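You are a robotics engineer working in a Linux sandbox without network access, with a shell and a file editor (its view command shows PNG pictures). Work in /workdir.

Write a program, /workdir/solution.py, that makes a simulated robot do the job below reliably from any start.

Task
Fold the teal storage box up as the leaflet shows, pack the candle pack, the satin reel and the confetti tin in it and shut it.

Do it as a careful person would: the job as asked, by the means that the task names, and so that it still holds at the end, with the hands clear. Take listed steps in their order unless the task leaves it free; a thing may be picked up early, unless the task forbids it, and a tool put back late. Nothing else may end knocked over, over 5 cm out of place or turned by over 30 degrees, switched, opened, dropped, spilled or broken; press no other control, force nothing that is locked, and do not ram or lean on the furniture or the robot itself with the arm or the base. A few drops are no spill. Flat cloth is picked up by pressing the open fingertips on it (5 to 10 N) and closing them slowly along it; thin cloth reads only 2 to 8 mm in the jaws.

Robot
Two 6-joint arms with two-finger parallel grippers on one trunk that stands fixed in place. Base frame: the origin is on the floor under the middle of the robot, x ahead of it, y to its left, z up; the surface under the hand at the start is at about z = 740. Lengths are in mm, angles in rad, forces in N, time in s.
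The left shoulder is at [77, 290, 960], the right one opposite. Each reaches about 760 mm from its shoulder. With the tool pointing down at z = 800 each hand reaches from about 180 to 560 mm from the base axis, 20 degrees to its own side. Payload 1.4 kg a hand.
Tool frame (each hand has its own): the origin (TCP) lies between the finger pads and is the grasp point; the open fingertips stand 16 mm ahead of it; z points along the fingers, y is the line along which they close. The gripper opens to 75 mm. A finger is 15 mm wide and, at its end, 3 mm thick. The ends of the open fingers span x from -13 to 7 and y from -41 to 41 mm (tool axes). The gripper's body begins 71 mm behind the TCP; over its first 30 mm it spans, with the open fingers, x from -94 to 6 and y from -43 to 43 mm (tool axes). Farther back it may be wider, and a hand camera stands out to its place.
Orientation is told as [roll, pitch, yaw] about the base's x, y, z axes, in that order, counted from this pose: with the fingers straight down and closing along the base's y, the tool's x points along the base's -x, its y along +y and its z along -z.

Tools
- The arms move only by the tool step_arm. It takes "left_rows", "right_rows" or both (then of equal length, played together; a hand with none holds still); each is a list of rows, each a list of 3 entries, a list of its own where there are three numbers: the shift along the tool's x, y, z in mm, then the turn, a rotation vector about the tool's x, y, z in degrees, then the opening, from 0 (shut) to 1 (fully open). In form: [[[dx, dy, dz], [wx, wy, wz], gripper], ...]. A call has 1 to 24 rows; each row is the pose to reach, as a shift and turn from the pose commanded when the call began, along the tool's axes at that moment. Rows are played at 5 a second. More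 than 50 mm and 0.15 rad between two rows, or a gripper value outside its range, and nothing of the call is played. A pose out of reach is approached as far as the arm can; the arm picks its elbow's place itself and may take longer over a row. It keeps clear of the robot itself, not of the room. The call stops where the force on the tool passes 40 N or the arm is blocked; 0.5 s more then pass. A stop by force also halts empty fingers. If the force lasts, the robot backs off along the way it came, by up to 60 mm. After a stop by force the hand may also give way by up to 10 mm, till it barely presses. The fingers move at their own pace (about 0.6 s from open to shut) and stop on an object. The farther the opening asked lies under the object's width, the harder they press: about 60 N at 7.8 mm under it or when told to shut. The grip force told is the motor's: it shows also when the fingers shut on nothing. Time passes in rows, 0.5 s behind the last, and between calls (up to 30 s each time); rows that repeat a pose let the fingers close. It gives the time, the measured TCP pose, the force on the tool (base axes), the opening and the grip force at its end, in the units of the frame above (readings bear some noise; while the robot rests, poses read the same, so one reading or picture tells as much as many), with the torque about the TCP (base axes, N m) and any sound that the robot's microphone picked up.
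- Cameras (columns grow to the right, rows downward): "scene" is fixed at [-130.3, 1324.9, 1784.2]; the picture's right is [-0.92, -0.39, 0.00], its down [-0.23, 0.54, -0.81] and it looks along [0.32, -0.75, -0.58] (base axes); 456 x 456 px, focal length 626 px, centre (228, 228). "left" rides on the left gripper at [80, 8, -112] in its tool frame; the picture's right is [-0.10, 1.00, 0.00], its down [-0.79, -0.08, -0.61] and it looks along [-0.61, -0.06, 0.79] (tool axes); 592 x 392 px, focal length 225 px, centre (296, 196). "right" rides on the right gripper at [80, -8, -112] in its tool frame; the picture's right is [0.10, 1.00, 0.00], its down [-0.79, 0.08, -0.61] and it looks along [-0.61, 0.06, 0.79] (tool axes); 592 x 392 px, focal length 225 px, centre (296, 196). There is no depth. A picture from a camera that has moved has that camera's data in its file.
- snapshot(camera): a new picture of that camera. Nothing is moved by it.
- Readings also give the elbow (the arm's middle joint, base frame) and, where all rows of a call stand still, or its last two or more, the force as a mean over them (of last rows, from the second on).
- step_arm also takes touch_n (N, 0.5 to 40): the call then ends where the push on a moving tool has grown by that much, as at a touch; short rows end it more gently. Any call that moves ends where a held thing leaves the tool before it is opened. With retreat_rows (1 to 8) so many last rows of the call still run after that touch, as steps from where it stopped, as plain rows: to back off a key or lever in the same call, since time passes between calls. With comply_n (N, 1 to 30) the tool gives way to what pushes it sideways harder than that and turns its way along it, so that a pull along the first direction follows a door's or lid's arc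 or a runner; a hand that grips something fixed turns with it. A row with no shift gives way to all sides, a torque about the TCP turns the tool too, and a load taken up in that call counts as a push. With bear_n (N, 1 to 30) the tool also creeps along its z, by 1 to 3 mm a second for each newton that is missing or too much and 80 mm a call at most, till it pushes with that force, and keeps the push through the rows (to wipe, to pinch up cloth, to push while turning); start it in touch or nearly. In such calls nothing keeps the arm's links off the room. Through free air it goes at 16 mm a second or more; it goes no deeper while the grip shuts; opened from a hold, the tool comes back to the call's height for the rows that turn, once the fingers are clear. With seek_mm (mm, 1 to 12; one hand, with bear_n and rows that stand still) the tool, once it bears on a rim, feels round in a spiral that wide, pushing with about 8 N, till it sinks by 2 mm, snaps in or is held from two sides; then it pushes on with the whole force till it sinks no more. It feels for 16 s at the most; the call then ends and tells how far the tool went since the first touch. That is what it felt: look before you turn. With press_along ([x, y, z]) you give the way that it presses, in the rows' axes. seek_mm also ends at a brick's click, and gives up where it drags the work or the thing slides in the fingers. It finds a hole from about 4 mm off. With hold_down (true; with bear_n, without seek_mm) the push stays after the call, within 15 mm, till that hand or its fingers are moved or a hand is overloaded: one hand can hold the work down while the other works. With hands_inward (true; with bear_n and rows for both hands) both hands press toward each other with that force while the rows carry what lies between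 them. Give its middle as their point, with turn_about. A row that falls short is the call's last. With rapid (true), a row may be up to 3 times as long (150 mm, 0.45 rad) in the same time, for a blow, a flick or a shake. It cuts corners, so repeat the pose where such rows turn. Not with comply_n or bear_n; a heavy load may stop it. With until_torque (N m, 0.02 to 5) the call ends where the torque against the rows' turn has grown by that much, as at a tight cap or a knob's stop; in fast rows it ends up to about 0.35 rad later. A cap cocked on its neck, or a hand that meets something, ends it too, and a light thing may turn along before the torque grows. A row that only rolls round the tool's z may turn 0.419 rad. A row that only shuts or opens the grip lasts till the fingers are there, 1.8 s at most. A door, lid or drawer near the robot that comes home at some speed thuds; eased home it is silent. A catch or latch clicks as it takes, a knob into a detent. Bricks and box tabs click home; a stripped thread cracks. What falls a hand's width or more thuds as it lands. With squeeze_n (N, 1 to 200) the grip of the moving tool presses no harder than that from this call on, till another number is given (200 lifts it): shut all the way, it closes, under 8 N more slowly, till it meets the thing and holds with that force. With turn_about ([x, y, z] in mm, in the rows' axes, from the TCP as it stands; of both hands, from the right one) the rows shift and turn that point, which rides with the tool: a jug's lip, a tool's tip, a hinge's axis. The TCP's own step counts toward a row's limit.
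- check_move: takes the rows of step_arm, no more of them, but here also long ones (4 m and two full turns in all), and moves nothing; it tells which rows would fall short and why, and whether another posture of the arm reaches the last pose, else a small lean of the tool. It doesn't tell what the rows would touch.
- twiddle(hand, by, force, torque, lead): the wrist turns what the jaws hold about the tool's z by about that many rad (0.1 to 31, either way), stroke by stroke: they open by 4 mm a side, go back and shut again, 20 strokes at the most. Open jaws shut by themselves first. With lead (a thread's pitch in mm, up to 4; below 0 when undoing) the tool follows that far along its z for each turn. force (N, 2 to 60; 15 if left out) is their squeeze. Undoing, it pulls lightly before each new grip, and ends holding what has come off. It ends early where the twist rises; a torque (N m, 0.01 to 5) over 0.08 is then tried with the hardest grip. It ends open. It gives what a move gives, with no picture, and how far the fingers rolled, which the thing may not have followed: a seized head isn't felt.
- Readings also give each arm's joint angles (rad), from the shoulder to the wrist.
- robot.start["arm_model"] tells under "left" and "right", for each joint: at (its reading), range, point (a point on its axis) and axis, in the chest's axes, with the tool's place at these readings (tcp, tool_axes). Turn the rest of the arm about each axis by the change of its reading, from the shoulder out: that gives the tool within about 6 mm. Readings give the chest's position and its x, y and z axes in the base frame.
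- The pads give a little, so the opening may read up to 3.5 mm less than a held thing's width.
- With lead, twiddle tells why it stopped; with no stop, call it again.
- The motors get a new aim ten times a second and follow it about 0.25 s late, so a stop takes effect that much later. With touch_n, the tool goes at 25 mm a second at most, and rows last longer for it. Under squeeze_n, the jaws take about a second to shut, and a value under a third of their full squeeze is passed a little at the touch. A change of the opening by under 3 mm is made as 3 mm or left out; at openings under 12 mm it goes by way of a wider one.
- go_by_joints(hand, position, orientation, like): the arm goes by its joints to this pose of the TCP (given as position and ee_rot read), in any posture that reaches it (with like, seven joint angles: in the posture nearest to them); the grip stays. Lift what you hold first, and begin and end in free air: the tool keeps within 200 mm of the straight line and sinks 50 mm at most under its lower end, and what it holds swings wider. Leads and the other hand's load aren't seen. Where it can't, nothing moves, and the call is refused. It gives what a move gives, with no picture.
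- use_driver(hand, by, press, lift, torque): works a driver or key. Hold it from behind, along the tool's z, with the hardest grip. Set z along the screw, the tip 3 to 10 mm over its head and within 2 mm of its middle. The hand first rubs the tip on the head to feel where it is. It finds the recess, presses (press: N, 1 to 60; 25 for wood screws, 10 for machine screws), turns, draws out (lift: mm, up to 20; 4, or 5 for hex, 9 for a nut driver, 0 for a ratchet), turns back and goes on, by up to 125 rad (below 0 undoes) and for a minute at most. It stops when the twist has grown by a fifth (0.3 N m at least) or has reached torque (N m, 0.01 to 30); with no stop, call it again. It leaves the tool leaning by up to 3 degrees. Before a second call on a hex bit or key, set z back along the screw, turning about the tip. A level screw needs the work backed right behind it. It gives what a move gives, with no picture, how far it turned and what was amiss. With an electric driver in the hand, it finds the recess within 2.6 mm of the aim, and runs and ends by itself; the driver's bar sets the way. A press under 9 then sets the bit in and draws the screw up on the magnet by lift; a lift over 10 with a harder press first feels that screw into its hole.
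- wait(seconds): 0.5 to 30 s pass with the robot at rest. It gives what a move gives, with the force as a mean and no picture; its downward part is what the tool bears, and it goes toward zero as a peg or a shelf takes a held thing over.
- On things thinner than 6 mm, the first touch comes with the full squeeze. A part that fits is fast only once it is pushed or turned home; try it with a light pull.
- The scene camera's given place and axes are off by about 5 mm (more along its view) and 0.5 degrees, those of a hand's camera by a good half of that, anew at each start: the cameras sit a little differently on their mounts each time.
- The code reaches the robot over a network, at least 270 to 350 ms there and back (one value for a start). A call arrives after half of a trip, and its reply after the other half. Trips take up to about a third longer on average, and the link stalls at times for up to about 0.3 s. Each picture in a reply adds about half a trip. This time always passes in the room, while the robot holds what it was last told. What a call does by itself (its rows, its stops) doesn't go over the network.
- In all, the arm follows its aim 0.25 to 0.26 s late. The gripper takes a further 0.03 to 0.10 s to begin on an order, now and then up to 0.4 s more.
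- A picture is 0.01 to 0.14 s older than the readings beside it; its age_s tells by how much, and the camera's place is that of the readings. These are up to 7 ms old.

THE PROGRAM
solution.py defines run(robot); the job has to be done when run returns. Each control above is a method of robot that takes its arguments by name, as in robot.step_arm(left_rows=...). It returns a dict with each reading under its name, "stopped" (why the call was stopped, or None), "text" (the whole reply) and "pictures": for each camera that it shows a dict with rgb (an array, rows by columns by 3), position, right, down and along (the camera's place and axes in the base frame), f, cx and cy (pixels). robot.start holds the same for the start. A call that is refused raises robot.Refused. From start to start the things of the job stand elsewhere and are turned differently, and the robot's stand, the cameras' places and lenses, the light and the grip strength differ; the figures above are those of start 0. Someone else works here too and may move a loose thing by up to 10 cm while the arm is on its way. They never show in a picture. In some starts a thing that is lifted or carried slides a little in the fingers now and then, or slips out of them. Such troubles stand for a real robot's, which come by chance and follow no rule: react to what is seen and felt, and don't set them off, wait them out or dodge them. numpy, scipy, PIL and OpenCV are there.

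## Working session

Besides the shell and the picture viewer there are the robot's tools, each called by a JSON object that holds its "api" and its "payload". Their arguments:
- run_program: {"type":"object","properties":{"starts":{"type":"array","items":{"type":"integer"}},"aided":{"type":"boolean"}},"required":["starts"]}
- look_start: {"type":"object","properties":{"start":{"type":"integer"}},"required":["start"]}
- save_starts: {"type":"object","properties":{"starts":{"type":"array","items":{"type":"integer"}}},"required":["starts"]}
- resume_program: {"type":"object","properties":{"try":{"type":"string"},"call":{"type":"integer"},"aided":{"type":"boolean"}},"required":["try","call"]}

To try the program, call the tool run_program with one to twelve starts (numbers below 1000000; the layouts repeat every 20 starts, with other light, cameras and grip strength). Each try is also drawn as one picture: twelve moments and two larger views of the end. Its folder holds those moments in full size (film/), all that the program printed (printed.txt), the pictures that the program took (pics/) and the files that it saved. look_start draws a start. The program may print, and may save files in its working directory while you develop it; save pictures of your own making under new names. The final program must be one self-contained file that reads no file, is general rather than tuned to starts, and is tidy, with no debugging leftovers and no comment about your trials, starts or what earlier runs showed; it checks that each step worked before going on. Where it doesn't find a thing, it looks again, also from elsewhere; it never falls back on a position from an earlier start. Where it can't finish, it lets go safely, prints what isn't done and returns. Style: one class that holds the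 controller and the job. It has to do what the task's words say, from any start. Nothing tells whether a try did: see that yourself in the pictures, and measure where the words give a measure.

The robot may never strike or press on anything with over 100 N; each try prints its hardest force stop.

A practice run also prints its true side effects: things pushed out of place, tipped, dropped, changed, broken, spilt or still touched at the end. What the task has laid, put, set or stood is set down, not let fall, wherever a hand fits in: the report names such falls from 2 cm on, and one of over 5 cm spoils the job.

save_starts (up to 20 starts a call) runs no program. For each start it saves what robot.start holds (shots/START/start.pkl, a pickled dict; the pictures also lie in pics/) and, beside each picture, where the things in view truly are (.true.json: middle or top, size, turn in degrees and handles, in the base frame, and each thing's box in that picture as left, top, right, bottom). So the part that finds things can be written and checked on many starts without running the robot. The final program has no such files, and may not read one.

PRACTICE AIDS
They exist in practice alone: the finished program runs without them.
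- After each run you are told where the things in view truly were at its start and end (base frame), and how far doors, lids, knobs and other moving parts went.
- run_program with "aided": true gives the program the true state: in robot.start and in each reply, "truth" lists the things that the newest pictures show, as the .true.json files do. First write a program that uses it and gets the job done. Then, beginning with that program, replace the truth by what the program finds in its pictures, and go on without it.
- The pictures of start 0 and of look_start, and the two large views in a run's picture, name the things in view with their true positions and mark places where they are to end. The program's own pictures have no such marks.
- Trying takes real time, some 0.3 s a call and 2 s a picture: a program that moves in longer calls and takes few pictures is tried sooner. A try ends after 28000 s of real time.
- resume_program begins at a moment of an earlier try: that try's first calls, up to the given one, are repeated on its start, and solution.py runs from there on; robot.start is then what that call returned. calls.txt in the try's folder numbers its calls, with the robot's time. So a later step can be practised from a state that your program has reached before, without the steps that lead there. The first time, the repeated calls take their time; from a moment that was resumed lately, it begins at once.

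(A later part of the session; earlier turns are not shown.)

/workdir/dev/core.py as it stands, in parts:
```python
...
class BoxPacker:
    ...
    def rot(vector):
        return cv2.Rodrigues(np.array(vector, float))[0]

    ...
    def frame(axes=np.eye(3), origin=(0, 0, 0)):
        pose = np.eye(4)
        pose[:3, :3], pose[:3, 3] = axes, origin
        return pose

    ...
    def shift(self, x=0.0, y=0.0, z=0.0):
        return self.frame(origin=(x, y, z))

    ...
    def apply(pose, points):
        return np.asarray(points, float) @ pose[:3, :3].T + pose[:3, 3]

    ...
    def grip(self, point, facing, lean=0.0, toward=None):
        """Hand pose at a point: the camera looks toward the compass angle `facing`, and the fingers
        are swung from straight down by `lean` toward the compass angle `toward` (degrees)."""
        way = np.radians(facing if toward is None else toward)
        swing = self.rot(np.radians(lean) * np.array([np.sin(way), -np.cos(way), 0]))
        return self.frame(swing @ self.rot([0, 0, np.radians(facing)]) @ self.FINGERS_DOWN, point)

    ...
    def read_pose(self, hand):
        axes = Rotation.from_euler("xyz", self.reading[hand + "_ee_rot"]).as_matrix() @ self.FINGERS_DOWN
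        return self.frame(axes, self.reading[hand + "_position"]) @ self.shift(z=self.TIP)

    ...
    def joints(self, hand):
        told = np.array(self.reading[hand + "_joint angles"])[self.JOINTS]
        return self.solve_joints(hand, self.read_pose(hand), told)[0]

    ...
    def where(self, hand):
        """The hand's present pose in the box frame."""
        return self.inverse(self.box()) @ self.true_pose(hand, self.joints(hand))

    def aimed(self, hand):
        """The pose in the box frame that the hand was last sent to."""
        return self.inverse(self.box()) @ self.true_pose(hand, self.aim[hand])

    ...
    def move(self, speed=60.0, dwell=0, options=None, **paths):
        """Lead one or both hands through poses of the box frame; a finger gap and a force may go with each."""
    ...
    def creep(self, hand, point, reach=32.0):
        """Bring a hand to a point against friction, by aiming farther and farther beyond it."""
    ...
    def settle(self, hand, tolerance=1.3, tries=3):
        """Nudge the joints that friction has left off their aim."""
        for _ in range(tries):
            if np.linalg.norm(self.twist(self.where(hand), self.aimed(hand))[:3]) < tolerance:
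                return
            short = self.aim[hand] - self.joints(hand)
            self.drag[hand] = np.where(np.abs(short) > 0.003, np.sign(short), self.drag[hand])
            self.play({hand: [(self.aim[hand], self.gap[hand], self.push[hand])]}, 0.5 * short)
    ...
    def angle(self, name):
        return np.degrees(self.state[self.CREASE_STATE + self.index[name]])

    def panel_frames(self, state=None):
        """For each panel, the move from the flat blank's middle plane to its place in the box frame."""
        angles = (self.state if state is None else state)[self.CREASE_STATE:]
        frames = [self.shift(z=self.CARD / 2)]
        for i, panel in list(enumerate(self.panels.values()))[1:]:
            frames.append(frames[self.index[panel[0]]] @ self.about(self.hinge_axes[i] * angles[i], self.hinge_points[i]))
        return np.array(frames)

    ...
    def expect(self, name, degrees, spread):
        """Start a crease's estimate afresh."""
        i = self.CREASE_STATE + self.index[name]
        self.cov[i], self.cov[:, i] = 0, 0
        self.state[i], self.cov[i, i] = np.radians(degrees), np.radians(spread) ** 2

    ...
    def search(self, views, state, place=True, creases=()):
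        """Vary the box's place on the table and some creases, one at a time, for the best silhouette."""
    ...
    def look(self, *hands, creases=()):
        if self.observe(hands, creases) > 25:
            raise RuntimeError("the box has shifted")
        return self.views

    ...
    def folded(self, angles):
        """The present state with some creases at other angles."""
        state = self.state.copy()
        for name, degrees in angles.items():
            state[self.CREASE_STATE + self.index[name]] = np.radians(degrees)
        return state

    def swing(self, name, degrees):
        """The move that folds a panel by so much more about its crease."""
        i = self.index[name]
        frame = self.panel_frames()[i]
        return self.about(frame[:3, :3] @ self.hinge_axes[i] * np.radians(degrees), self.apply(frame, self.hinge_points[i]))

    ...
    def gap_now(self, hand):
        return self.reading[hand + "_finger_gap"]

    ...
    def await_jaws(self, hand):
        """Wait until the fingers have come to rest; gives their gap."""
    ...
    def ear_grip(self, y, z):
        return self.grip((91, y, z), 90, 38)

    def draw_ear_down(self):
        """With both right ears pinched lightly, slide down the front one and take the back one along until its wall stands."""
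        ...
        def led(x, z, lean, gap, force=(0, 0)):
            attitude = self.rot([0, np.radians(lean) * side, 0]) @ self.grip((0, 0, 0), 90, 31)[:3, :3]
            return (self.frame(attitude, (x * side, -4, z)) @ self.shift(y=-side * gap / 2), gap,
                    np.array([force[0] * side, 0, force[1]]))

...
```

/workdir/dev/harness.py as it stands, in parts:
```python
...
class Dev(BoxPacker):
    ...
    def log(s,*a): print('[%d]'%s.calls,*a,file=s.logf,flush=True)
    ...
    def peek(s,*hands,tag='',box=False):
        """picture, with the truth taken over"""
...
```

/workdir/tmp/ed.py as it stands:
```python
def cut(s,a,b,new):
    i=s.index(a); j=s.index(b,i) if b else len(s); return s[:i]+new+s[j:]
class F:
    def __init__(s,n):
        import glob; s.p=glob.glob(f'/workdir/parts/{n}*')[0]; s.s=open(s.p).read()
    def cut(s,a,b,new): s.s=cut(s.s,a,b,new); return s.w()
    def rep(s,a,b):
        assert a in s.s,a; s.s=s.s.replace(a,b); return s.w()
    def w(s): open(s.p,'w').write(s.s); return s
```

```bash
cd /workdir; for s in 2 3 4 5 6 7 8 9; do echo == $s; grep -E "creep|draw_ear_down LOOK|hold_ears LOOK|FAIL" runs/084_start$s/log.txt | sed -E 's/ [LR](be|fe|i|o|t)=[0-9]+(\(T[0-9]+\))?//g; s/LOOK.*\(.[0-9]+.[0-9]+.[0-9]+ y.[0-9]\)//; s/ +creep//' | cut -c1-60 | tr '\n' ' ' | cut -c1-1100; echo; done
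```

```text
== 2
[100] hold_ears  F=86(T88) [104] hold_ears  F=86(T88) B=79 [108] r 92,9,18 off 1,-1,2 g2.6 [109] r 89,9,17 off -2,1,8 g2.9 [110] r 92,7,12 off -3,1,9 g2.9 [111] r 91,8,12 off -4,2,10 g2.9 [112] r 91,8,12 off -6,3,11 g3.1 [113] r 91,8,12 off -7,5,11 g3.1 [115] draw_ear_down  F=86(T88) B=85 [116] r 90,7,11 off -7,4,13 g3.1 [117] r 91,7,11 off -7,4,14 g3.1 [118] r 90,7,11 off -7,4,15 g3.1 [119] r 90,7,11 off -7,4,15 g3.1 [120] r 90,7,10 off -6,4,16 g3.1 [122] draw_ear_down  F=86(T88) [123] r 90,7,11 off -7,4,17 g3.1 [124] r 91,6,6 off -6,3,14 g3.1 [125] r 92,6,7 off -4,2,11 g2.9 [126] r 92,5,6 off -2,1,8 g2.9 [127] r 93,6,7 off 1,-1,6 g2.9 [128] r 91,6,6 off 2,-2,3 g2.9 [129] r 92,6,8 off 3,-2,2 g2.9 [130] r 91,6,7 off 5,-4,-0 g2.9 [132] draw_ear_down  F=86(T88) B=91 [133] r 93,6,9 off 6,-3,-1 g3.1 [135] draw_ear_down  F=86(T88) B=90(T92) [135] FAIL the back wall does not follow its ear ['fold_left [152] hold_ears  [156] hold_ears  B=79 [160] r 93,8,17 off 2,-2,1 g2.9 [161] r 90,8,16 off -2,-0,7 g2.9 [162] r 91,8,12 off -4,2,8 g2.9 [163] r 91,8,13 off -7,3,10 g3.1 [164] r 92,8,11 off -8

== 3
[89] hold_ears  F=86(T88) [93] hold_ears  F=86(T88) B=80 [97] r 92,9,19 off 1,-1,3 g2.8 [98] r 91,8,17 off -1,0,6 g2.8 [99] r 91,8,15 off -3,1,9 g2.9 [100] r 92,8,13 off -4,2,9 g2.9 [102] draw_ear_down  F=86(T88) B=84 [103] r 90,8,13 off -4,2,12 g2.9 [104] r 91,7,12 off -5,2,12 g2.9 [105] r 91,8,11 off -5,2,13 g2.9 [107] draw_ear_down  F=86(T88) [113] hold_ears  F=88 

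== 4
[104] hold_ears  F=86(T90) [108] hold_ears  F=86(T89) B=80 [112] r 91,10,20 off -0,0,4 g2.7 [113] r 90,10,19 off -2,2,9 g2.9 [114] r 92,8,13 off -2,2,8 g2.9 [115] r 91,8,14 off -3,2,7 g2.9 [117] draw_ear_down  F=86(T89) B=85 [118] r 91,8,12 off -3,2,8 g2.9 [119] r 90,7,13 off -3,3,9 g2.9 [120] r 90,7,12 off -4,2,10 g2.9 [121] r 90,8,13 off -3,3,11 g2.9 [122] r 90,8,12 off -3,3,12 g2.9 [123] r 90,7,12 off -4,3,12 g2.9 [125] draw_ear_down  F=86(T89) [126] r 89,7,12 off -4,4,14 g3.0 [127] r 89,8,12 off -5,4,15 g3.1 [128] r 89,7,12 off -6,5,16 g3.0 [129] r 88,7,11 off -7,5,16 g3.1 [131] draw_ear_down  F=86(T89) B=88 [137] hold_ears  F=89 [335] FAIL the lid is not down ['press_lid'] [352] FAIL the lid is not down ['press_lid'] 

== 5
[122] hold_ears  F=87 [126] hold_ears  B=79 [130] r 92,8,17 off 1,-2,2 g2.9 [131] r 90,9,17 off -2,1,8 g2.9 [132] r 90,9,14 off -5,3,11 g3.0 [133] r 93,7,10 off -5,3,10 g3.0 [134] r 93,7,10 off -6,3,9 g2.9 [135] r 93,7,10 off -6,4,8 g3.0 [136] r 93,6,10 off -6,3,7 g2.9 [137] r 93,7,10 off -6,4,6 g2.9 [139] draw_ear_down  B=87 [145] hold_ears  [334] FAIL the box has shifted ['tuck_in', 'look'] [352] FAIL the box has shifted ['tuck_in', 'look'] 

== 6
[90] hold_ears  F=86(T88) [94] hold_ears  F=86(T88) B=79 [98] r 90,9,19 off -1,-1,4 g2.8 [99] r 89,9,18 off -4,1,9 g3.0 [100] r 91,8,14 off -4,2,10 g3.0 [101] r 91,8,14 off -5,3,11 g3.0 [102] r 90,8,14 off -7,3,12 g3.0 [103] r 93,6,10 off -5,2,9 g3.0 [104] r 93,6,10 off -3,1,7 g3.0 [105] r 94,6,10 off -1,-0,4 g3.0 [107] draw_ear_down  F=86(T88) B=89(T90) [113] hold_ears  F=88 B=89 [321] FAIL the lid is not down ['press_lid'] [338] FAIL the lid is not down ['press_lid'] 

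== 7
[44] FAIL a move fell short: stopped in row 3 (left hand): t [116] hold_ears  F=87 [120] hold_ears  B=79 [124] r 91,11,16 off 0,1,-0 g2.6 [125] r 92,12,15 off 0,3,4 g2.6 [126] r 91,11,14 off -1,3,8 g2.6 [127] r 92,11,11 off -1,4,9 g3.0 [128] r 92,10,8 off -1,4,7 g3.0 [129] r 92,11,8 off -0,4,5 g3.0 [130] r 92,10,8 off -1,4,3 g3.0 [131] r 92,11,8 off -1,4,1 g3.0 [133] draw_ear_down  B=87(T89) [139] hold_ears  F=90(T88) B=87(T89) [170] FAIL the left wall did not roll over the ears ['close_ 

== 8
[100] hold_ears  F=86(T88) [104] hold_ears  F=86(T88) B=79 [108] r 90,9,20 off -1,-0,5 g2.6 [109] r 89,9,18 off -4,1,9 g2.9 [110] r 91,8,14 off -4,2,10 g2.9 [112] draw_ear_down  F=86(T88) B=85 [113] r 89,7,14 off -5,3,12 g3.1 [114] r 88,7,15 off -7,3,14 g3.1 [115] r 92,6,10 off -5,2,11 g2.9 [116] r 92,6,10 off -4,1,9 g2.9 [117] r 92,6,10 off -2,0,7 g2.9 [118] r 92,6,10 off 0,-1,4 g2.9 [119] r 92,6,10 off 2,-1,2 g2.9 [120] r 91,5,11 off 3,-3,-0 g2.9 [122] draw_ear_down  F=86(T88) B=90 [123] r 91,5,12 off 4,-3,-1 g2.9 [124] r 91,5,11 off 4,-3,-2 g2.9 [125] r 92,5,12 off 5,-4,-2 g2.9 [127] draw_ear_down  F=86(T88) [128] r 92,5,12 off 6,-3,-4 g2.9 [129] r 92,4,13 off 6,-4,-5 g2.9 [130] r 92,4,13 off 6,-5,-6 g2.9 [131] r 93,5,13 off 7,-4,-7 g2.9 [133] draw_ear_down  F=86(T88) [133] FAIL the back wall does not follow its ear ['fold_left [150] hold_ears  Lw=-3? [154] hold_ears  B=80 [158] r 91,9,20 off 0,-0,4 g2.6 [159] r 91,8,18 off -1,1,8 g2.9 [160] r 91,8,16 off -2,1,10 g2.9 [161] r 91,8,16 off -4,2,12 g2.9 [162] r 92,9,16 off -4,3,13 g2.9 [163] r 91,7,14 off -5,3,13 g2.9 [165] draw_ear_

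== 9
[91] hold_ears  F=87(T89) [95] hold_ears  F=87(T89) B=80 [99] r 92,11,19 off 1,1,2 g2.6 [100] r 91,10,18 off -1,3,6 g2.6 [101] r 91,10,16 off -1,3,8 g2.6 [102] r 91,9,14 off -2,3,9 g2.6 [104] draw_ear_down  F=87(T89) B=85 [105] r 91,9,14 off -1,4,11 g2.6 [106] r 91,9,14 off -1,4,12 g2.6 [107] r 90,8,14 off -2,4,13 g2.6 [108] r 90,8,13 off -2,4,14 g2.6 [110] draw_ear_down  F=87(T89) [116] hold_ears  F=89 
```

```bash
cd /workdir/tmp; cat > e.py <<'EOF'
from ed import F
f=F('20')
f.cut('        trouble = self.reading["stopped"] or','    def move(','''        trouble = self.reading["stopped"]
        if not trouble and max(map(float, re.findall(r"short by ([\\d.]+) mm", self.reading["text"])), default=0) < 20:
            return owners[-1]
        if trouble:
            self.commanded = {hand: self.read_pose(hand) for hand in self.HANDS}
        if trouble and "left the tool" in trouble:
            row = re.search(r"row (\\d+)", trouble)
            return owners[min(int(row[1]), len(owners)) - 1 if row else -1] - 1
        for hand in self.HANDS:
            self.aim[hand], self.push[hand] = self.joints(hand), np.zeros(3)
        raise RuntimeError(f"a move fell short: {trouble or 'out of reach'}")

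''')
f.cut('    def creep(','    def settle(','''    def creep(self, hand, goal):
        """Bring a hand down to a pose against friction, by pushing harder and harder."""
        for force in np.arange(max(-self.push[hand][2], 1.5), 16, 1.2):
            self.move(30, **{hand: (goal, self.gap[hand], np.array([0, 0, -force]))})
            if self.where(hand)[2, 3] < goal[2, 3] + 0.8:
                return

''')
f=F('70')
f.cut('        for _ in range(4):\n            goal = self.apply','    def hold_ears','''        for _ in range(4):
            point = self.where("right")[:3, 3]
            self.creep("right", self.ear_grip(*self.apply(self.swing("back", self.UPRIGHT - self.angle("back")), point)[1:]))
            self.expect("back", self.UPRIGHT - 1, 4)
            self.look("left", "right")
            if self.angle("back") > self.UPRIGHT - 2.7:
                break
        return abs(self.angle("back") - self.UPRIGHT) < 2.7

''')
f.rep('''            if self.await_jaws("right") < 5 and self.reading["right_gripper_force"] < 13:
                break
        self.draw_ear_down()
''','''            if self.await_jaws("right") < 5 and self.reading["right_gripper_force"] < 13 and self.draw_ear_down():
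                break
        else:
            raise RuntimeError("the back wall does not follow its ear")
''').rep('''        for _ in range(4):
            self.move(60, right=(self.ear_grip(12, 23), 22))''','''        for _ in range(6):
            self.move(60, right=[(self.where("right"), 22), self.ear_grip(12, 23)])''')
EOF
python3 e.py; cd ..; ./B "
for k in range(4):
    d.move(60, right=[(d.where('right'), 22), d.ear_grip(12, 23)])
    d.expect('back',79,4); d.look('left','right')
    d.move(60, 3, {'squeeze_n': 5}, right=(d.ear_grip(12, 23), 0))
    d.log(d.await_jaws('right'), d.reading['right_gripper_force'])
    d.log(d.draw_ear_down(), d.angle('back'), d.tr())
" 084_start2 104
```

```text
(no output)
```

{"api": "resume_program", "payload": {"try": "084_start2", "call": 104, "aided": true}}

```text
start 2: the program ran to its end; ended at 263 s after 56 calls; force stops 0; side effects: box is still touched; box front is still touched; box right front ear is still touched; box right back ear is still touched; picture: runs/087_start2/film.png
truly, at the start (base frame, mm): teal storage box middle [401.0, 171.0, 741.0], turned -90.0 degrees; candle pack middle [532.0, -176.0, 753.0], turned -81.0 degrees; teal storage box inside top [405.0, 171.0, 743.0], turned -90.0 degrees; satin reel middle [438.0, -186.0, 754.0], turned -94.0 degrees; confetti tin middle [358.0, -194.0, 754.0], turned -74.0 degrees; teal storage box front wall middle [314.0, 170.0, 741.0], turned to 0.0 degrees (shut 90.0, open 0.0); teal storage box right front ear middle [316.0, 55.0, 741.0], turned to -0.0 degrees (shut 90.0, open 0.0); teal storage box right outer wall middle [402.0, 47.0, 741.0], turned to -0.0 degrees (shut 90.0, open 0.0); teal storage box right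 wall top middle [402.0, 13.0, 741.0], turned to 0.0 degrees (shut 90.0, open 0.0); teal storage box left front ear middle [315.0, 285.0, 741.0], turned to -0.0 degrees (shut 90.0, open 0.0); teal storage box right inner wall middle [402.0, -21.0, 741.0], turned to 0.0 degrees (shut 90.0, open 0.0); teal storage box back wall middle [488.0, 171.0, 741.0], turned to -0.0 degrees (shut 90.0, open 0.0); teal storage box right back ear middle [487.0, 56.0, 741.0], turned to 0.0 degrees (shut 90.0, open 0.0); teal storage box left outer wall middle [400.0, 295.0, 741.0], turned to -0.0 degrees (shut 90.0, open 0.0); parts tray middle [453.0, -184.0, 745.0], turned -84.0 degrees; teal storage box left wall top middle [400.0, 328.0, 741.0], turned to 0.0 degrees (shut 90.0, open 0.0)
truly, at the end (base frame, mm): teal storage box middle [387.0, 166.0, 741.0], turned -88.0 degrees; candle pack middle [532.0, -176.0, 753.0], turned -81.0 degrees; teal storage box inside top [391.0, 166.0, 743.0], turned -88.0 degrees; satin reel middle [438.0, -186.0, 754.0], turned -94.0 degrees; teal storage box right front ear middle [358.0, 76.0, 771.0], turned to 90.0 degrees (shut 90.0, open 0.0); teal storage box right back ear middle [420.0, 77.0, 770.0], turned to 89.9 degrees (shut 90.0, open 0.0); teal storage box right outer wall middle [391.0, 42.0, 742.0], turned to 0.0 degrees (shut 90.0, open 0.0); teal storage box front wall middle [330.0, 165.0, 772.0], turned to 88.6 degrees (shut 90.0, open 0.0); teal storage box left front ear middle [327.0, 280.0, 771.0], turned to -0.4 degrees (shut 90.0, open 0.0); teal storage box right wall top middle [392.0, 8.0, 742.0], turned to 0.2 degrees (shut 90.0, open 0.0); teal storage box left outer wall middle [384.0, 290.0, 742.0], turned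 to 0.6 degrees (shut 90.0, open 0.0); teal storage box right inner wall middle [392.0, -25.0, 742.0], turned to 0.1 degrees (shut 90.0, open 0.0); teal storage box back wall middle [443.0, 168.0, 772.0], turned to 92.3 degrees (shut 90.0, open 0.0); teal storage box right lid wing middle [442.0, 63.0, 858.0], turned to 0.2 degrees (shut 90.0, open 0.0); teal storage box left wall top middle [383.0, 324.0, 742.0], turned to 1.1 degrees (shut 90.0, open 0.0); teal storage box left back ear middle [440.0, 283.0, 771.0], turned to -0.6 degrees (shut 90.0, open 0.0)
truly, parts that move: teal storage box front wall turns from 90 (shut) to 0 (open) degrees: 0 at the start, 0 to 124 on the way, 88.6 at the end; teal storage box right front ear turns from 90 (shut) to 0 (open) degrees: -0 at the start, -0 to 159.6 on the way, 90 at the end; teal storage box right outer wall turns from 90 (shut) to 0 (open) degrees: -0 at the start, -0.1 to 0.6 on the way, 0 at the end; teal storage box right wall top turns from 90 (shut) to 0 (open) degrees: 0 at the start, -0.1 to 0.2 on the way, 0.2 at the end; teal storage box left front ear turns from 90 (shut) to 0 (open) degrees: -0 at the start, -0.4 to 0.1 on the way, -0.4 at the end; teal storage box right inner wall turns from 90 (shut) to 0 (open) degrees: 0 at the start, -0.1 to 0.1 on the way, 0.1 at the end; teal storage box back wall turns from 90 (shut) to 0 (open) degrees: -0 at the start, -0 to 92.4 on the way, 92.3 at the end; teal storage box right back ear turns from 90 (shut) to 0 (open) degrees: 0 at the start, -3.9 to 150.4 on the way, 89.9 at the end
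```

```bash
cd /workdir; ./L 0 | cut -c1-130 | grep -v "jaws\|experiment r"
```

```text
/workdir/runs/087_start2
[107] experiment LOOK l65/148 r179/226 m2  box 386,161 y-90 (+1+5-0 y+1) F=86(T88) Rfe=90(T94) Rbe=93(T88)
[109] 2.6 9.6
[110]   creep r 91,9,17 off -0,0,5 g2.6
[111]   creep r 92,8,15 off 1,-0,3 g2.9
[112]   creep r 92,8,14 off 1,-0,1 g2.9
[113]   creep r 91,7,13 off -0,-1,1 g2.9
[114]   creep r 93,3,4 off 2,-5,-9 g3.1
[116] draw_ear_down LOOK l49/130 r141/167 m2  box 386,161 y-90 (+1+5+1 y+1) F=86(T88) B=92 Rfe=90 Rbe=93(T89)
[116] False 92.19991306970698 box 387,166,742 y-89 t0 B=92 F=88 Lt=1 Rbe=88 Rfe=88
[119] experiment LOOK l64/144 r155/246 m2  box 386,161 y-90 (+1+5-0 y+1) F=86(T88) B=79 Rbe=93(T88)
[121] 2.6 9.1
[122]   creep r 90,8,16 off -1,-0,4 g2.9
[123]   creep r 90,8,15 off -1,-1,3 g2.9
[124]   creep r 91,7,14 off -0,-1,2 g2.9
[125]   creep r 92,7,11 off 1,-2,-1 g2.9
[127] draw_ear_down LOOK l47/136 r174/199 m2  box 386,161 y-90 (+1+5-0 y+1) F=86(T88) B=84 Rbe=93(T90)
[128]   creep r 91,7,14 off -0,-0,3 g2.9
[129]   creep r 91,6,11 off -0,-1,1 g2.9
[131] draw_ear_down LOOK l44/132 r160/188 m2  box 386,161 y-90 (+1+5-0 y+1) F=86(T89) B=87 Rbe=93(T90)
[131] True 86.69465434262284 box 387,166,741 y-89 t0 B=86 F=88 Lt=1 Rbe=90 Rfe=90
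[134] experiment LOOK l66/144 r94/221 m3  box 386,161 y-90 (+1+5-0 y+1) F=86(T88) B=79 Rbe=93(T88)
[136] 2.6 9.3
[137]   creep r 88,8,17 off -3,-0,5 g2.9
[138]   creep r 90,7,14 off -1,-1,2 g3.1
[139]   creep r 90,6,14 off -1,-2,2 g2.9
[140]   creep r 90,6,13 off -1,-2,0 g2.9
[142] draw_ear_down LOOK l52/134 r179/199 m2  box 386,161 y-90 (+1+5-0 y+1) F=86(T88) B=83 Rbe=93
[143]   creep r 90,6,13 off -1,0,3 g2.9
[144]   creep r 91,3,6 off 0,-3,-5 g3.1
[146] draw_ear_down LOOK l48/130 r140/172 m2  box 386,161 y-90 (+1+5-0 y+1) F=86(T89) B=93 Rbe=93(T89)
[146] False 92.52929226510696 box 387,166,741 y-89 t0 B=92 F=88 Lt=1 Rbe=89 Rfe=89
[149] experiment LOOK l62/143 r121/242 m2  box 386,161 y-90 (+1+5-0 y+1) F=86(T89) B=80 Rbe=93(T88)
[151] 2.6 8.9
[152]   creep r 90,8,14 off -1,-1,3 g2.9
[153]   creep r 89,7,14 off -2,-2,2 g2.9
[154]   creep r 90,8,13 off -1,-1,1 g2.9
[155]   creep r 90,6,12 off -1,-2,0 g3.1
[157] draw_ear_down LOOK l48/135 r176/195 m2  box 386,161 y-90 (+1+5-0 y+1) F=86(T88) B=84 Rbe=93
[158]   creep r 92,5,6 off 1,-2,-5 g2.9
[160] draw_ear_down LOOK l53/134 r136/166 m2  box 386,161 y-90 (+1+5-0 y+2) F=86(T89) B=92 Rbe=93(T90)
[160] False 92.17806791034963 box 387,166,741 y-88 t0 B=92 F=88 Lt=1 Rbe=89 Rfe=90
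[160] end 261.5 cpu 4
```

```bash
cd /workdir/tmp; cat > e.py <<'EOF'
from ed import F
f=F('20')
f.cut('    def creep(','    def settle(','''    def creep(self, hand, point, reach=22.0):
        """Bring a hand down to a point against friction, by aiming farther and farther beyond it."""
        for _ in range(8):
            rest = (point - self.where(hand)[:3, 3]) * (0, 1, 1)
            aim = self.shift(*rest) @ self.aimed(hand)
            if rest[2] > -0.7 or np.linalg.norm(aim[:3, 3] - point) > reach:
                return
            self.move(30, **{hand: aim})

''')
f=F('70')
f.rep('''            point = self.where("right")[:3, 3]
            self.creep("right", self.ear_grip(*self.apply(self.swing("back", self.UPRIGHT - self.angle("back")), point)[1:]))
''','''            self.creep("right", self.apply(self.swing("back", self.UPRIGHT - self.angle("back")), self.where("right")[:3, 3]))
''')
EOF
python3 e.py; cd ..; ./B "
for k in range(5):
    d.move(60, right=[(d.where('right'), 22), d.ear_grip(12, 23)])
    d.expect('back',79,4); d.look('left','right')
    d.move(60, 3, {'squeeze_n': 5}, right=(d.ear_grip(12, 23), 0))
    d.log(d.await_jaws('right'), d.reading['right_gripper_force'])
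    d.log(d.draw_ear_down(), d.angle('back'), d.tr())
" 084_start2 104
```

```text
(no output)
```

{"api": "resume_program", "payload": {"try": "084_start2", "call": 104, "aided": true}}

```text
start 2: the program ran to its end; ended at 277 s after 70 calls; force stops 0; side effects: box front is still touched; box right front ear is still touched; box right back ear is still touched; picture: runs/088_start2/film.png
truly, at the start (base frame, mm): teal storage box middle [401.0, 171.0, 741.0], turned -90.0 degrees; candle pack middle [532.0, -176.0, 753.0], turned -81.0 degrees; teal storage box inside top [405.0, 171.0, 743.0], turned -90.0 degrees; satin reel middle [438.0, -186.0, 754.0], turned -94.0 degrees; confetti tin middle [358.0, -194.0, 754.0], turned -74.0 degrees; teal storage box front wall middle [314.0, 170.0, 741.0], turned to 0.0 degrees (shut 90.0, open 0.0); teal storage box right front ear middle [316.0, 55.0, 741.0], turned to -0.0 degrees (shut 90.0, open 0.0); teal storage box right outer wall middle [402.0, 47.0, 741.0], turned to -0.0 degrees (shut 90.0, open 0.0); teal storage box right wall top middle [402.0, 13.0, 741.0], turned to 0.0 degrees (shut 90.0, open 0.0); teal storage box left front ear middle [315.0, 285.0, 741.0], turned to -0.0 degrees (shut 90.0, open 0.0); teal storage box right inner wall middle [402.0, -21.0, 741.0], turned to 0.0 degrees (shut 90.0, open 0.0); teal storage box back wall middle [488.0, 171.0, 741.0], turned to -0.0 degrees (shut 90.0, open 0.0); teal storage box right back ear middle [487.0, 56.0, 741.0], turned to 0.0 degrees (shut 90.0, open 0.0); teal storage box left outer wall middle [400.0, 295.0, 741.0], turned to -0.0 degrees (shut 90.0, open 0.0); parts tray middle [453.0, -184.0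, 745.0], turned -84.0 degrees; teal storage box left wall top middle [400.0, 328.0, 741.0], turned to 0.0 degrees (shut 90.0, open 0.0)
truly, at the end (base frame, mm): teal storage box middle [392.0, 167.0, 741.0], turned -88.0 degrees; candle pack middle [532.0, -176.0, 753.0], turned -81.0 degrees; teal storage box inside top [396.0, 167.0, 743.0], turned -88.0 degrees; satin reel middle [438.0, -186.0, 754.0], turned -94.0 degrees; teal storage box right front ear middle [362.0, 79.0, 772.0], turned to 96.1 degrees (shut 90.0, open 0.0); teal storage box right back ear middle [425.0, 81.0, 770.0], turned to 96.1 degrees (shut 90.0, open 0.0); teal storage box right outer wall middle [396.0, 43.0, 741.0], turned to 0.0 degrees (shut 90.0, open 0.0); teal storage box front wall middle [334.0, 165.0, 772.0], turned to 87.5 degrees (shut 90.0, open 0.0); teal storage box left front ear middle [330.0, 280.0, 771.0], turned to -0.4 degrees (shut 90.0, open 0.0); teal storage box right wall top middle [397.0, 9.0, 742.0], turned to 0.1 degrees (shut 90.0, open 0.0); teal storage box left outer wall middle [388.0, 291.0, 742.0], turned to 0.6 degrees (shut 90.0, open 0.0); teal storage box back wall middle [448.0, 169.0, 772.0], turned to 91.4 degrees (shut 90.0, open 0.0); teal storage box right inner wall middle [398.0, -24.0, 742.0], turned to 0.0 degrees (shut 90.0, open 0.0); teal storage box right lid wing middle [449.0, 64.0, 858.0], turned to 0.2 degrees (shut 90.0, open 0.0); teal storage box left wall top middle [387.0, 325.0, 742.0], turned to 1.1 degrees (shut 90.0, open 0.0); teal storage box left back ear middle [444.0, 284.0, 771.0], turned to -0.6 degrees (shut 90.0, open 0.0)
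truly, parts that move: teal storage box front wall turns from 90 (shut) to 0 (open) degrees: 0 at the start, 0 to 88.2 on the way, 87.5 at the end; teal storage box right front ear turns from 90 (shut) to 0 (open) degrees: -0 at the start, -0 to 96.1 on the way, 96.1 at the end; teal storage box right outer wall turns from 90 (shut) to 0 (open) degrees: -0 at the start, -0 to -0 on the way, 0 at the end; teal storage box right wall top turns from 90 (shut) to 0 (open) degrees: 0 at the start, 0 to 0.2 on the way, 0.1 at the end; teal storage box left front ear turns from 90 (shut) to 0 (open) degrees: -0 at the start, -0.4 to -0 on the way, -0.4 at the end; teal storage box right inner wall turns from 90 (shut) to 0 (open) degrees: 0 at the start, 0 to 0 on the way, 0 at the end; teal storage box back wall turns from 90 (shut) to 0 (open) degrees: -0 at the start, -0 to 92.4 on the way, 91.4 at the end; teal storage box right back ear turns from 90 (shut) to 0 (open) degrees: 0 at the start, 0 to 96.2 on the way, 96.1 at the end
```

```bash
cd /workdir; ./L 0 | grep -v "jaws\|experiment r" | sed -E 's/ [LR](be|fe|i|o|t)=[0-9]+(\(T[0-9]+\))?//g; s/LOOK.*\(.[0-9]+.[0-9]+.[0-9]+ y.[0-9]\)//; s/ +creep//' | cut -c1-70 | tr '\n' ' '
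```

```text
/workdir/runs/088_start2 [107] experiment  F=86(T88) [109] 2.6 9.1 [110] r 90,10,18 off -1,1,2 g2.6 [111] r 90,10,17 off -1,2,7 g2.6 [112] r 89,10,17 off -2,3,11 g2.6 [113] r 90,9,13 off -1,4,11 g2.9 [115] draw_ear_down  F=86(T88) B=84 [116] r 89,8,13 off -3,4,14 g3.1 [117] r 90,7,7 off -1,2,10 g3.1 [119] draw_ear_down  F=86(T88) B=91 [119] False 91.43866928776866 box 388,167,741 y-88 t0 B=92 F=88 [122] experiment  F=86(T88) B=79 [124] 2.6 9.2 [125] r 89,8,18 off -2,-2,2 g2.6 [126] r 89,8,17 off -2,-1,7 g2.9 [127] r 88,8,16 off -3,-0,11 g3.1 [128] r 89,7,10 off -2,-1,10 g3.1 [130] draw_ear_down  F=86(T88) B=87 [130] True 87.03247048336144 box 389,167,741 y-88 t0 B=88 F=87 [133] experiment  F=86(T88) B=79 [135] 2.6 9.2 [136] r 90,9,16 off -1,-1,1 g2.6 [137] r 89,9,16 off -2,-1,6 g2.6 [138] r 88,9,15 off -3,-1,11 g2.9 [139] r 88,8,11 off -3,-1,11 g3.1 [140] r 88,9,11 off -3,-1,12 g3.1 [142] draw_ear_down  F=86(T88) B=84 [143] r 88,6,7 off -3,-3,10 g3.1 [145] draw_ear_down  F=86(T88) B=90 [145] True 89.77279163296998 box 390,167,741 y-88 t0 B=90 F=87 [148] experiment  F=86(T88) B=79 [151] 2.6 9.3 [152] r 91,8,16 off -0,-2,1 g2.6 [153] r 90,8,15 off -1,-2,7 g2.6 [154] r 88,9,15 off -3,-1,12 g3.1 [155] r 90,6,6 off -2,-3,8 g3.1 [157] draw_ear_down  F=86 B=89(T90) [157] True 89.10979653657964 box 391,167,741 y-88 t0 B=90 F=87 [160] experiment  F=86(T88) B=79 [162] 2.6 9.2 [163] r 89,9,18 off -2,-1,2 g2.9 [164] r 89,9,17 off -2,-1,7 g2.9 [165] r 88,9,15 off -3,-0,11 g3.1 [166] r 88,8,12 off -3,-0,10 g3.1 [168] draw_ear_down  F=86 B=85 [169] r 88,8,13 off -4,0,12 g3.1 [170] r 87,8,12 off -5,0,14 g3.1 [171] r 86,8,12 off -5,1,15 g3.1 [172] r 87,7,8 off -5,-0,13 g3.4 [174] draw_ear_down  B=90(T91) [174] True 89.9150421122868 box 392,167,741 y-88 t0 B=91 F=87 [174] end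 275.7 cpu 5 
```

```bash
cd /workdir; ./B "
for k in (2,2,1,1,3,3):
    d.move(60, right=[(d.where('right'), 22), d.ear_grip(12, 23)])
    d.expect('back',79,4); d.look('left','right')
    d.move(60, 3, {'squeeze_n': k}, right=(d.ear_grip(12, 23), 0))
    d.log('SQ',k,d.await_jaws('right'), d.reading['right_gripper_force'])
    d.log(d.draw_ear_down(), d.reading['right_gripper_force'], d.tr()[24:])
" 084_start2 104
```

```text
(no output)
```

{"api": "resume_program", "payload": {"try": "084_start2", "call": 104, "aided": true}}

```text
start 2: the program ran to its end; ended at 289 s after 75 calls; force stops 0; side effects: box front is still touched; box right front ear is still touched; box right back ear is still touched; picture: runs/089_start2/film.png
truly, at the start (base frame, mm): teal storage box middle [401.0, 171.0, 741.0], turned -90.0 degrees; candle pack middle [532.0, -176.0, 753.0], turned -81.0 degrees; teal storage box inside top [405.0, 171.0, 743.0], turned -90.0 degrees; satin reel middle [438.0, -186.0, 754.0], turned -94.0 degrees; confetti tin middle [358.0, -194.0, 754.0], turned -74.0 degrees; teal storage box front wall middle [314.0, 170.0, 741.0], turned to 0.0 degrees (shut 90.0, open 0.0); teal storage box right front ear middle [316.0, 55.0, 741.0], turned to -0.0 degrees (shut 90.0, open 0.0); teal storage box right outer wall middle [402.0, 47.0, 741.0], turned to -0.0 degrees (shut 90.0, open 0.0); teal storage box right wall top middle [402.0, 13.0, 741.0], turned to 0.0 degrees (shut 90.0, open 0.0); teal storage box left front ear middle [315.0, 285.0, 741.0], turned to -0.0 degrees (shut 90.0, open 0.0); teal storage box right inner wall middle [402.0, -21.0, 741.0], turned to 0.0 degrees (shut 90.0, open 0.0); teal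 storage box back wall middle [488.0, 171.0, 741.0], turned to -0.0 degrees (shut 90.0, open 0.0); teal storage box right back ear middle [487.0, 56.0, 741.0], turned to 0.0 degrees (shut 90.0, open 0.0); teal storage box left outer wall middle [400.0, 295.0, 741.0], turned to -0.0 degrees (shut 90.0, open 0.0); parts tray middle [453.0, -184.0, 745.0], turned -84.0 degrees; teal storage box left wall top middle [400.0, 328.0, 741.0], turned to 0.0 degrees (shut 90.0, open 0.0)
truly, at the end (base frame, mm): teal storage box middle [391.0, 167.0, 741.0], turned -88.0 degrees; candle pack middle [532.0, -176.0, 753.0], turned -81.0 degrees; teal storage box inside top [395.0, 167.0, 743.0], turned -88.0 degrees; satin reel middle [438.0, -186.0, 754.0], turned -94.0 degrees; teal storage box right front ear middle [361.0, 78.0, 772.0], turned to 94.3 degrees (shut 90.0, open 0.0); teal storage box right back ear middle [427.0, 80.0, 772.0], turned to 94.4 degrees (shut 90.0, open 0.0); teal storage box right outer wall middle [395.0, 43.0, 742.0], turned to 0.0 degrees (shut 90.0, open 0.0); teal storage box front wall middle [334.0, 165.0, 772.0], turned to 87.6 degrees (shut 90.0, open 0.0); teal storage box left front ear middle [330.0, 280.0, 771.0], turned to -0.4 degrees (shut 90.0, open 0.0); teal storage box right wall top middle [396.0, 9.0, 742.0], turned to 0.1 degrees (shut 90.0, open 0.0); teal storage box left outer wall middle [388.0, 291.0, 742.0], turned to 0.5 degrees (shut 90.0, open 0.0); teal storage box back wall middle [449.0, 168.0, 772.0], turned to 87.3 degrees (shut 90.0, open 0.0); teal storage box right inner wall middle [397.0, -24.0, 742.0], turned to 0.0 degrees (shut 90.0, open 0.0); teal storage box right lid wing middle [456.0, 64.0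, 858.0], turned to 0.2 degrees (shut 90.0, open 0.0); teal storage box left wall top middle [387.0, 324.0, 742.0], turned to 1.1 degrees (shut 90.0, open 0.0); teal storage box left back ear middle [446.0, 283.0, 771.0], turned to -0.6 degrees (shut 90.0, open 0.0)
truly, parts that move: teal storage box front wall turns from 90 (shut) to 0 (open) degrees: 0 at the start, 0 to 88.3 on the way, 87.6 at the end; teal storage box right front ear turns from 90 (shut) to 0 (open) degrees: -0 at the start, -0 to 95.2 on the way, 94.3 at the end; teal storage box right outer wall turns from 90 (shut) to 0 (open) degrees: -0 at the start, -0 to -0 on the way, 0 at the end; teal storage box right wall top turns from 90 (shut) to 0 (open) degrees: 0 at the start, 0 to 0.2 on the way, 0.1 at the end; teal storage box left front ear turns from 90 (shut) to 0 (open) degrees: -0 at the start, -0.4 to -0 on the way, -0.4 at the end; teal storage box right inner wall turns from 90 (shut) to 0 (open) degrees: 0 at the start, 0 to 0 on the way, 0 at the end; teal storage box back wall turns from 90 (shut) to 0 (open) degrees: -0 at the start, -0 to 92.4 on the way, 87.3 at the end; teal storage box right back ear turns from 90 (shut) to 0 (open) degrees: 0 at the start, 0 to 95.3 on the way, 94.4 at the end
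```

```bash
cd /workdir; cat > L3 <<'EOF'
#!/bin/bash
/workdir/L ${1:-0} | grep -v "jaws\|experiment r" | sed -E 's/ [LR](be|fe|i|o|t)=[0-9]+(\(T[0-9]+\))?//g; s/LOOK.*\(.[0-9]+.[0-9]+.[0-9]+ y.[0-9]\)//; s/ +creep//; s/^\[[0-9]+\]//' | cut -c1-70 | tr '\n' ' ' | sed 's/SQ/\nSQ/g'
EOF
chmod +x L3; ./L3
```

```text
/workdir/runs/089_start2  experiment  F=86(T88)  
SQ 2 2.9 6.1  r 91,10,18 off -0,-0,2 g2.9  r 91,9,16 off -1,1,6 g2.9  r 90,9,15 off -1,1,9 g2.9  r 91,7,10 off 0,0,7 g2.9  draw_ear_down  F=86(T88) B=88  True 4.7 B=88 F=88  experiment  F=86(T88) B=79  
SQ 2 2.9 5.9  r 90,8,19 off -1,-2,3 g2.9  r 89,8,17 off -2,-1,8 g2.9  r 89,8,13 off -2,-2,9 g3.1  draw_ear_down  F=86(T88) B=85  r 90,8,13 off -2,-1,11 g3.1  r 89,7,11 off -2,-1,11 g3.1  draw_ear_down  F=86(T88) B=87(T89)  True 4.9 B=88 F=88  experiment  F=86(T88) B=79  
SQ 1 2.9 5.4  r 90,8,16 off -1,-1,1 g2.9  r 89,8,16 off -2,-1,5 g2.9  r 89,8,13 off -2,-0,8 g2.9  r 89,8,13 off -2,-0,10 g3.1  r 89,8,12 off -2,0,11 g2.9  r 89,7,11 off -2,-0,11 g3.1  draw_ear_down  F=86(T88) B=85  r 90,7,7 off -1,-1,8 g3.1  draw_ear_down  F=86(T88) B=91(T92)  False 5.2 B=92 F=88  experiment  F=86(T88) B=79  
SQ 1 2.9 5.8  r 89,9,17 off -2,-1,2 g2.9  r 89,7,14 off -2,-1,5 g2.9  r 89,7,13 off -2,-1,7 g2.9  r 89,7,13 off -2,-1,10 g3.1  r 89,7,11 off -2,-1,10 g3.1  draw_ear_down  F=86(T88) B=85  True 5.4 B=86 F=87  experiment  F=87(T88) B=79  
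SQ 3 2.9 7.1  r 90,8,17 off -1,-2,1 g2.9  r 90,8,17 off -1,-2,7 g2.9  r 88,9,14 off -3,-1,10 g3.1  r 89,7,10 off -2,-1,9 g3.1  draw_ear_down  F=87 B=86  True 5.8 B=87 F=87  experiment  B=79  
SQ 3 2.9 6.9  r 90,8,17 off -1,-2,2 g2.9  r 89,8,16 off -2,-2,8 g2.9  r 87,7,13 off -4,-2,10 g3.1  r 88,7,9 off -3,-3,9 g3.1  draw_ear_down  B=86(T87)  True 5.6 B=87 F=87  end 287.9 cpu 4 
```

```bash
cd /workdir/tmp; cat > e.py <<'EOF'
from ed import F
f=F('70')
f.rep('{"squeeze_n": 5}','{"squeeze_n": 2.5}').rep('"right_gripper_force"] < 13','"right_gripper_force"] < 11')
f.rep('''            if self.angle("back") > self.UPRIGHT - 2.7:
                break
        return abs(self.angle("back") - self.UPRIGHT) < 2.7
''','''            if self.angle("back") > self.UPRIGHT - 3:
                return self.angle("back") < self.UPRIGHT + 1.4
        return False
''').rep('''take the back one along until its wall stands."""''','''take the back one along.

        Tells whether the back wall then stands upright.
        """''')
f.rep('led(60, 28, 2, 37, (0, -2.5)), led(74, 21, 0, 23, (0, -2))]','led(58, 26, 2, 39, (0, -2.5)), led(68, 16, 0, 29, (0, -1.5))]')
f.rep('''        self.move(30, 4, **{hand: led(90, 21, 0, 0)})
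''','''        for _ in range(3):
            self.move(30, 4, **{hand: led(90, 21, 0, 0)})
            if not 13 < self.await_jaws(hand) < 30:
                break
            self.move(40, **{hand: [led(66, 24, 0, 33), led(68, 12, 0, 29, (0, -1))]})
''').rep('6.5 < self.await_jaws(hand) < 13','6.5 < self.gap_now(hand) < 13')
F('00').rep('"slot": (34, -28)','"slot": (34, -17)').rep('"slot": (-31, 0)','"slot": (-31, 4)')
F('80').rep('((np.clip(y, -22, 8), 68), (min(y, 12), 35), (min(y, 20), 6))','((np.clip(y - 9, -22, 8), 68), (min(y - 9, 12), 35), (min(y - 9, 20), 6))')
F('85').rep('''        self.expect("lid", 44, 8)
''','''        self.expect("lid", 44, 8)
        self.expect("back", 90.5, 1)
''')
EOF
python3 e.py; cd ..; cat > tmp/tuck.txt <<'EOF'
def astride(lid, tuck, force=(0, 0), down=38, back=18, clear=0.0, gap=None):
    frames = d.panel_frames(d.folded({'lid': lid, 'tuck': tuck}))
    a = d.apply(frames[d.index['tuck']], (10, 228 + down, -1.4 - clear))
    b = d.apply(frames[d.index['lid']], (10, 228 - back, -1.4 - clear - (gap or 0)))
    roll, g = np.arctan2(*(b - a)[:0:-1]), np.linalg.norm(b - a)
    attitude = d.rot([roll, 0, 0]) @ d.grip((0, 0, 0), 180, 35)[:3, :3]
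    d.log('plan',lid,tuck,a,b,round(roll,2),round(g))
    return d.frame(attitude, (a + b) / 2) @ d.shift(z=-3.5), g, np.r_[0, force]
fence=d.grip((0, 61, 42), 40, 40, -15)
d.expect('back',90.5,1); d.expect('lid',d.angle('lid')-3,4); d.look('left','right')
lid, start = d.angle('lid'), d.angle('tuck')
stages = [astride(lid, start, gap=25), astride(max(lid + 3, 46), max(start, 70), (0.5, -1.5), gap=15), astride(52, 88, (2, -2.2)), astride(55, 102, (2.8, -2)),
          astride(58, 112, (3, -2)), astride(65, 110, (2.5, -3)), astride(70, 105, (1.2, -4), 32)]
for st in stages:
    d.move(25, 0, left=(fence, 0, st[2] * (0, -0.8, 0)), right=st)
    d.peek('left','right',tag=str(d.apply(d.where('right'),(0,d.gap_now('right')/2,3.5))))
EOF
./B "$(cat tmp/tuck.txt)" 084_start5 327
```

```text
(no output)
```

{"api": "resume_program", "payload": {"try": "084_start5", "call": 327, "aided": true}}

```text
start 5: the program ran to its end; ended at 655 s after 23 calls; force stops 0; side effects: box back is still touched; box lid is still touched; box flap is still touched; picture: runs/090_start5/film.png
truly, at the start (base frame, mm): teal storage box middle [395.0, 164.0, 741.0], turned -108.0 degrees; candle pack middle [535.0, -164.0, 753.0], turned -86.0 degrees; teal storage box inside top [399.0, 162.0, 743.0], turned -108.0 degrees; satin reel middle [440.0, -166.0, 754.0], turned -99.0 degrees; confetti tin middle [360.0, -169.0, 754.0], turned -79.0 degrees; teal storage box front wall middle [313.0, 191.0, 741.0], turned to 0.0 degrees (shut 90.0, open 0.0); teal storage box left front ear middle [350.0, 300.0, 741.0], turned to -0.0 degrees (shut 90.0, open 0.0); teal storage box right front ear middle [278.0, 82.0, 741.0], turned to -0.0 degrees (shut 90.0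, open 0.0); teal storage box left outer wall middle [434.0, 281.0, 741.0], turned to -0.0 degrees (shut 90.0, open 0.0); teal storage box right outer wall middle [356.0, 46.0, 741.0], turned to -0.0 degrees (shut 90.0, open 0.0); teal storage box back wall middle [478.0, 136.0, 741.0], turned to -0.0 degrees (shut 90.0, open 0.0); teal storage box left wall top middle [445.0, 314.0, 741.0], turned to 0.0 degrees (shut 90.0, open 0.0); teal storage box right wall top middle [346.0, 14.0, 741.0], turned to 0.0 degrees (shut 90.0, open 0.0); teal storage box left back ear middle [513.0, 246.0, 741.0], turned to 0.0 degrees (shut 90.0, open 0.0); teal storage box right back ear middle [440.0, 28.0, 741.0], turned to 0.0 degrees (shut 90.0, open 0.0); teal storage box left inner wall middle [456.0, 345.0, 741.0], turned to 0.0 degrees (shut 90.0, open 0.0)
truly, at the end (base frame, mm): teal storage box middle [398.0, 52.0, 741.0], turned -90.0 degrees; candle pack middle [394.0, 82.0, 752.0], turned -90.0 degrees; teal storage box inside top [402.0, 52.0, 743.0], turned -90.0 degrees; satin reel middle [369.0, 15.0, 753.0], turned -100.0 degrees; teal storage box back wall middle [454.0, 53.0, 772.0], turned to 90.7 degrees (shut 90.0, open 0.0); teal storage box tuck flap middle [350.0, 52.0, 829.0], turned to 102.7 degrees (shut 90.0, open 0.0); teal storage box lid middle [406.0, 52.0, 829.0], turned to 60.5 degrees (shut 90.0, open 0.0); teal storage box front wall middle [342.0, 52.0, 772.0], turned to 90.4 degrees (shut 90.0, open 0.0); teal storage box right lid wing middle [395.0, -30.0, 810.0], turned to 88.3 degrees (shut 90.0, open 0.0); teal storage box right wall top middle [398.0, -38.0, 803.0], turned to 79.5 degrees (shut 90.0, open 0.0); teal storage box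 left lid wing middle [394.0, 135.0, 810.0], turned to 88.3 degrees (shut 90.0, open 0.0); teal storage box left inner wall middle [398.0, 139.0, 774.0], turned to 99.7 degrees (shut 90.0, open 0.0); teal storage box left wall top middle [398.0, 143.0, 803.0], turned to 79.5 degrees (shut 90.0, open 0.0); teal storage box right front ear middle [367.0, -38.0, 770.0], turned to 89.5 degrees (shut 90.0, open 0.0); teal storage box left outer wall middle [398.0, 146.0, 772.0], turned to 89.6 degrees (shut 90.0, open 0.0); teal storage box right inner wall middle [398.0, -34.0, 774.0], turned to 99.7 degrees (shut 90.0, open 0.0)
truly, parts that move: teal storage box front wall turns from 90 (shut) to 0 (open) degrees: 0 at the start, 0 to 91.2 on the way, 90.4 at the end; teal storage box left front ear turns from 90 (shut) to 0 (open) degrees: -0 at the start, -0 to -0 on the way, -0 at the end; teal storage box right front ear turns from 90 (shut) to 0 (open) degrees: -0 at the start, -0 to 89.5 on the way, 89.5 at the end; teal storage box left outer wall turns from 90 (shut) to 0 (open) degrees: -0 at the start, -0 to 89.6 on the way, 89.6 at the end; teal storage box right outer wall turns from 90 (shut) to 0 (open) degrees: -0 at the start, -0 to -0 on the way, -0 at the end; teal storage box back wall turns from 90 (shut) to 0 (open) degrees: -0 at the start, -0 to 91.3 on the way, 90.7 at the end; teal storage box left wall top turns from 90 (shut) to 0 (open) degrees: 0 at the start, 0 to 79.5 on the way, 79.5 at the end; teal storage box right wall top turns from 90 (shut) to 0 (open) degrees: 0 at the start, 0 to 79.5 on the way, 79.5 at the end
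```

```bash
cd /workdir; ./L2 | grep -v "  experiment"
```

```text
/workdir/runs/090_start5
[329] experiment LOOK l96/118 r42/45 m19  box 400,52 y-90 (-4+0-0 y-0) B=89(T91) lid=45
[329] plan 44.651288573730234 47.33293968114319 [ 10.  -56.  143.6] [ 10.   13.5 147.8] 0.06 70
[329] plan 47.651288573730234 70 [ 10.  -56.8 122.9] [ 10.    2.2 138.1] 0.25 61
[329] plan 52 88 [ 10.  -53.7 104.7] [ 10.  -12.8 122. ] 0.4 44
[329] plan 55 102 [ 10.  -48.   93.7] [ 10.  -15.8 118.3] 0.65 41
[329] plan 58 112 [ 10.  -43.2  86. ] [ 10.  -18.6 114.3] 0.86 38
[329] plan 65 110 [ 10.  -46.7  73.7] [ 10.  -24.4 104.6] 0.95 38
[329] plan 70 105 [ 10.  -49.9  70.8] [ 10.  -27.7  97.3] 0.87 34
[332] [ 10.  -57.2 143.9] box 394,52,741 y-90 t0 B=91 F=89 Lw=87 Rw=87 lid=42 tuck=47 | l -0,63,39 off -0,2,-3 g0.0 | r 12,-23,149 off 0,-2,0 g68.1
[335] [  9.5 -60.8 121.1] box 393,52,741 y-90 t0 B=91 F=89 Lw=88 Rw=88 lid=49 tuck=63 | l -1,63,39 off -1,2,-3 g0.0 | r 11,-32,131 off -1,-4,-2 g61.1
[338] [ 11.5 -57.7 100.8] box 394,51,741 y-89 t0 B=91 F=89 Lw=88 Rw=88 lid=56 tuck=78 | l -0,62,39 off -0,1,-3 g0.0 | r 13,-38,112 off 1,-4,-4 g44.6
[341] [ 12.  -53.3  89.8] box 394,51,741 y-89 t0 B=91 F=89 Lw=88 Rw=88 lid=59 tuck=91 | l -0,62,40 off -0,1,-2 g0.0 | r 14,-38,104 off 2,-4,-4 g41.7
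[344] [ 10.7 -46.3  85.3] box 397,52,741 y-89 t0 B=90 F=90 Lw=88 Rw=88 lid=60 tuck=102 | l 0,64,41 off 0,3,-1 g0.0 | r 13,-36,102 off 1,-2,-0 g38.7
[347] [  7.7 -47.1  79.1] box 398,52,741 y-90 t0 B=90 F=91 Lw=88 Rw=88 lid=60 tuck=101 | l 0,66,41 off 0,5,-1 g0.0 | r 10,-38,96 off -2,-0,6 g38.6
[350] [  6.2 -46.6  82.4] box 398,52,741 y-90 t0 B=90 F=90 Lw=88 Rw=88 lid=60 tuck=102 | l 1,67,41 off 1,6,-1 g0.0 | r 9,-38,98 off -3,3,12 g34.8
[350] end 653.4 cpu 2
```

```bash
cd /workdir; python3 - <<'EOF'
s=open('tmp/tuck.txt').read()
i=s.index('stages = ['); j=s.index('for st in')
s=s[:i]+'''stages = [astride(lid, start, gap=25), astride(max(lid, 44), max(start, 74), (0.5, -1.5), gap=15), astride(46, 94, (2, -1.5)), astride(48, 110, (3, -1)),
          astride(53, 121, (3.3, -1)), astride(63, 116, (3, -2)), astride(70, 108, (1.5, -3), 32)]
'''+s[j:]
s=s.replace("    d.log('plan',lid,tuck,a,b,round(roll,2),round(g))\n","    d.log('plan',round(lid),round(tuck),a[1:],b[1:],round(roll,2),round(g))\n")
open('tmp/tuck.txt','w').write(s)
EOF
./B "$(cat tmp/tuck.txt)" 084_start5 327
```

```text
(no output)
```

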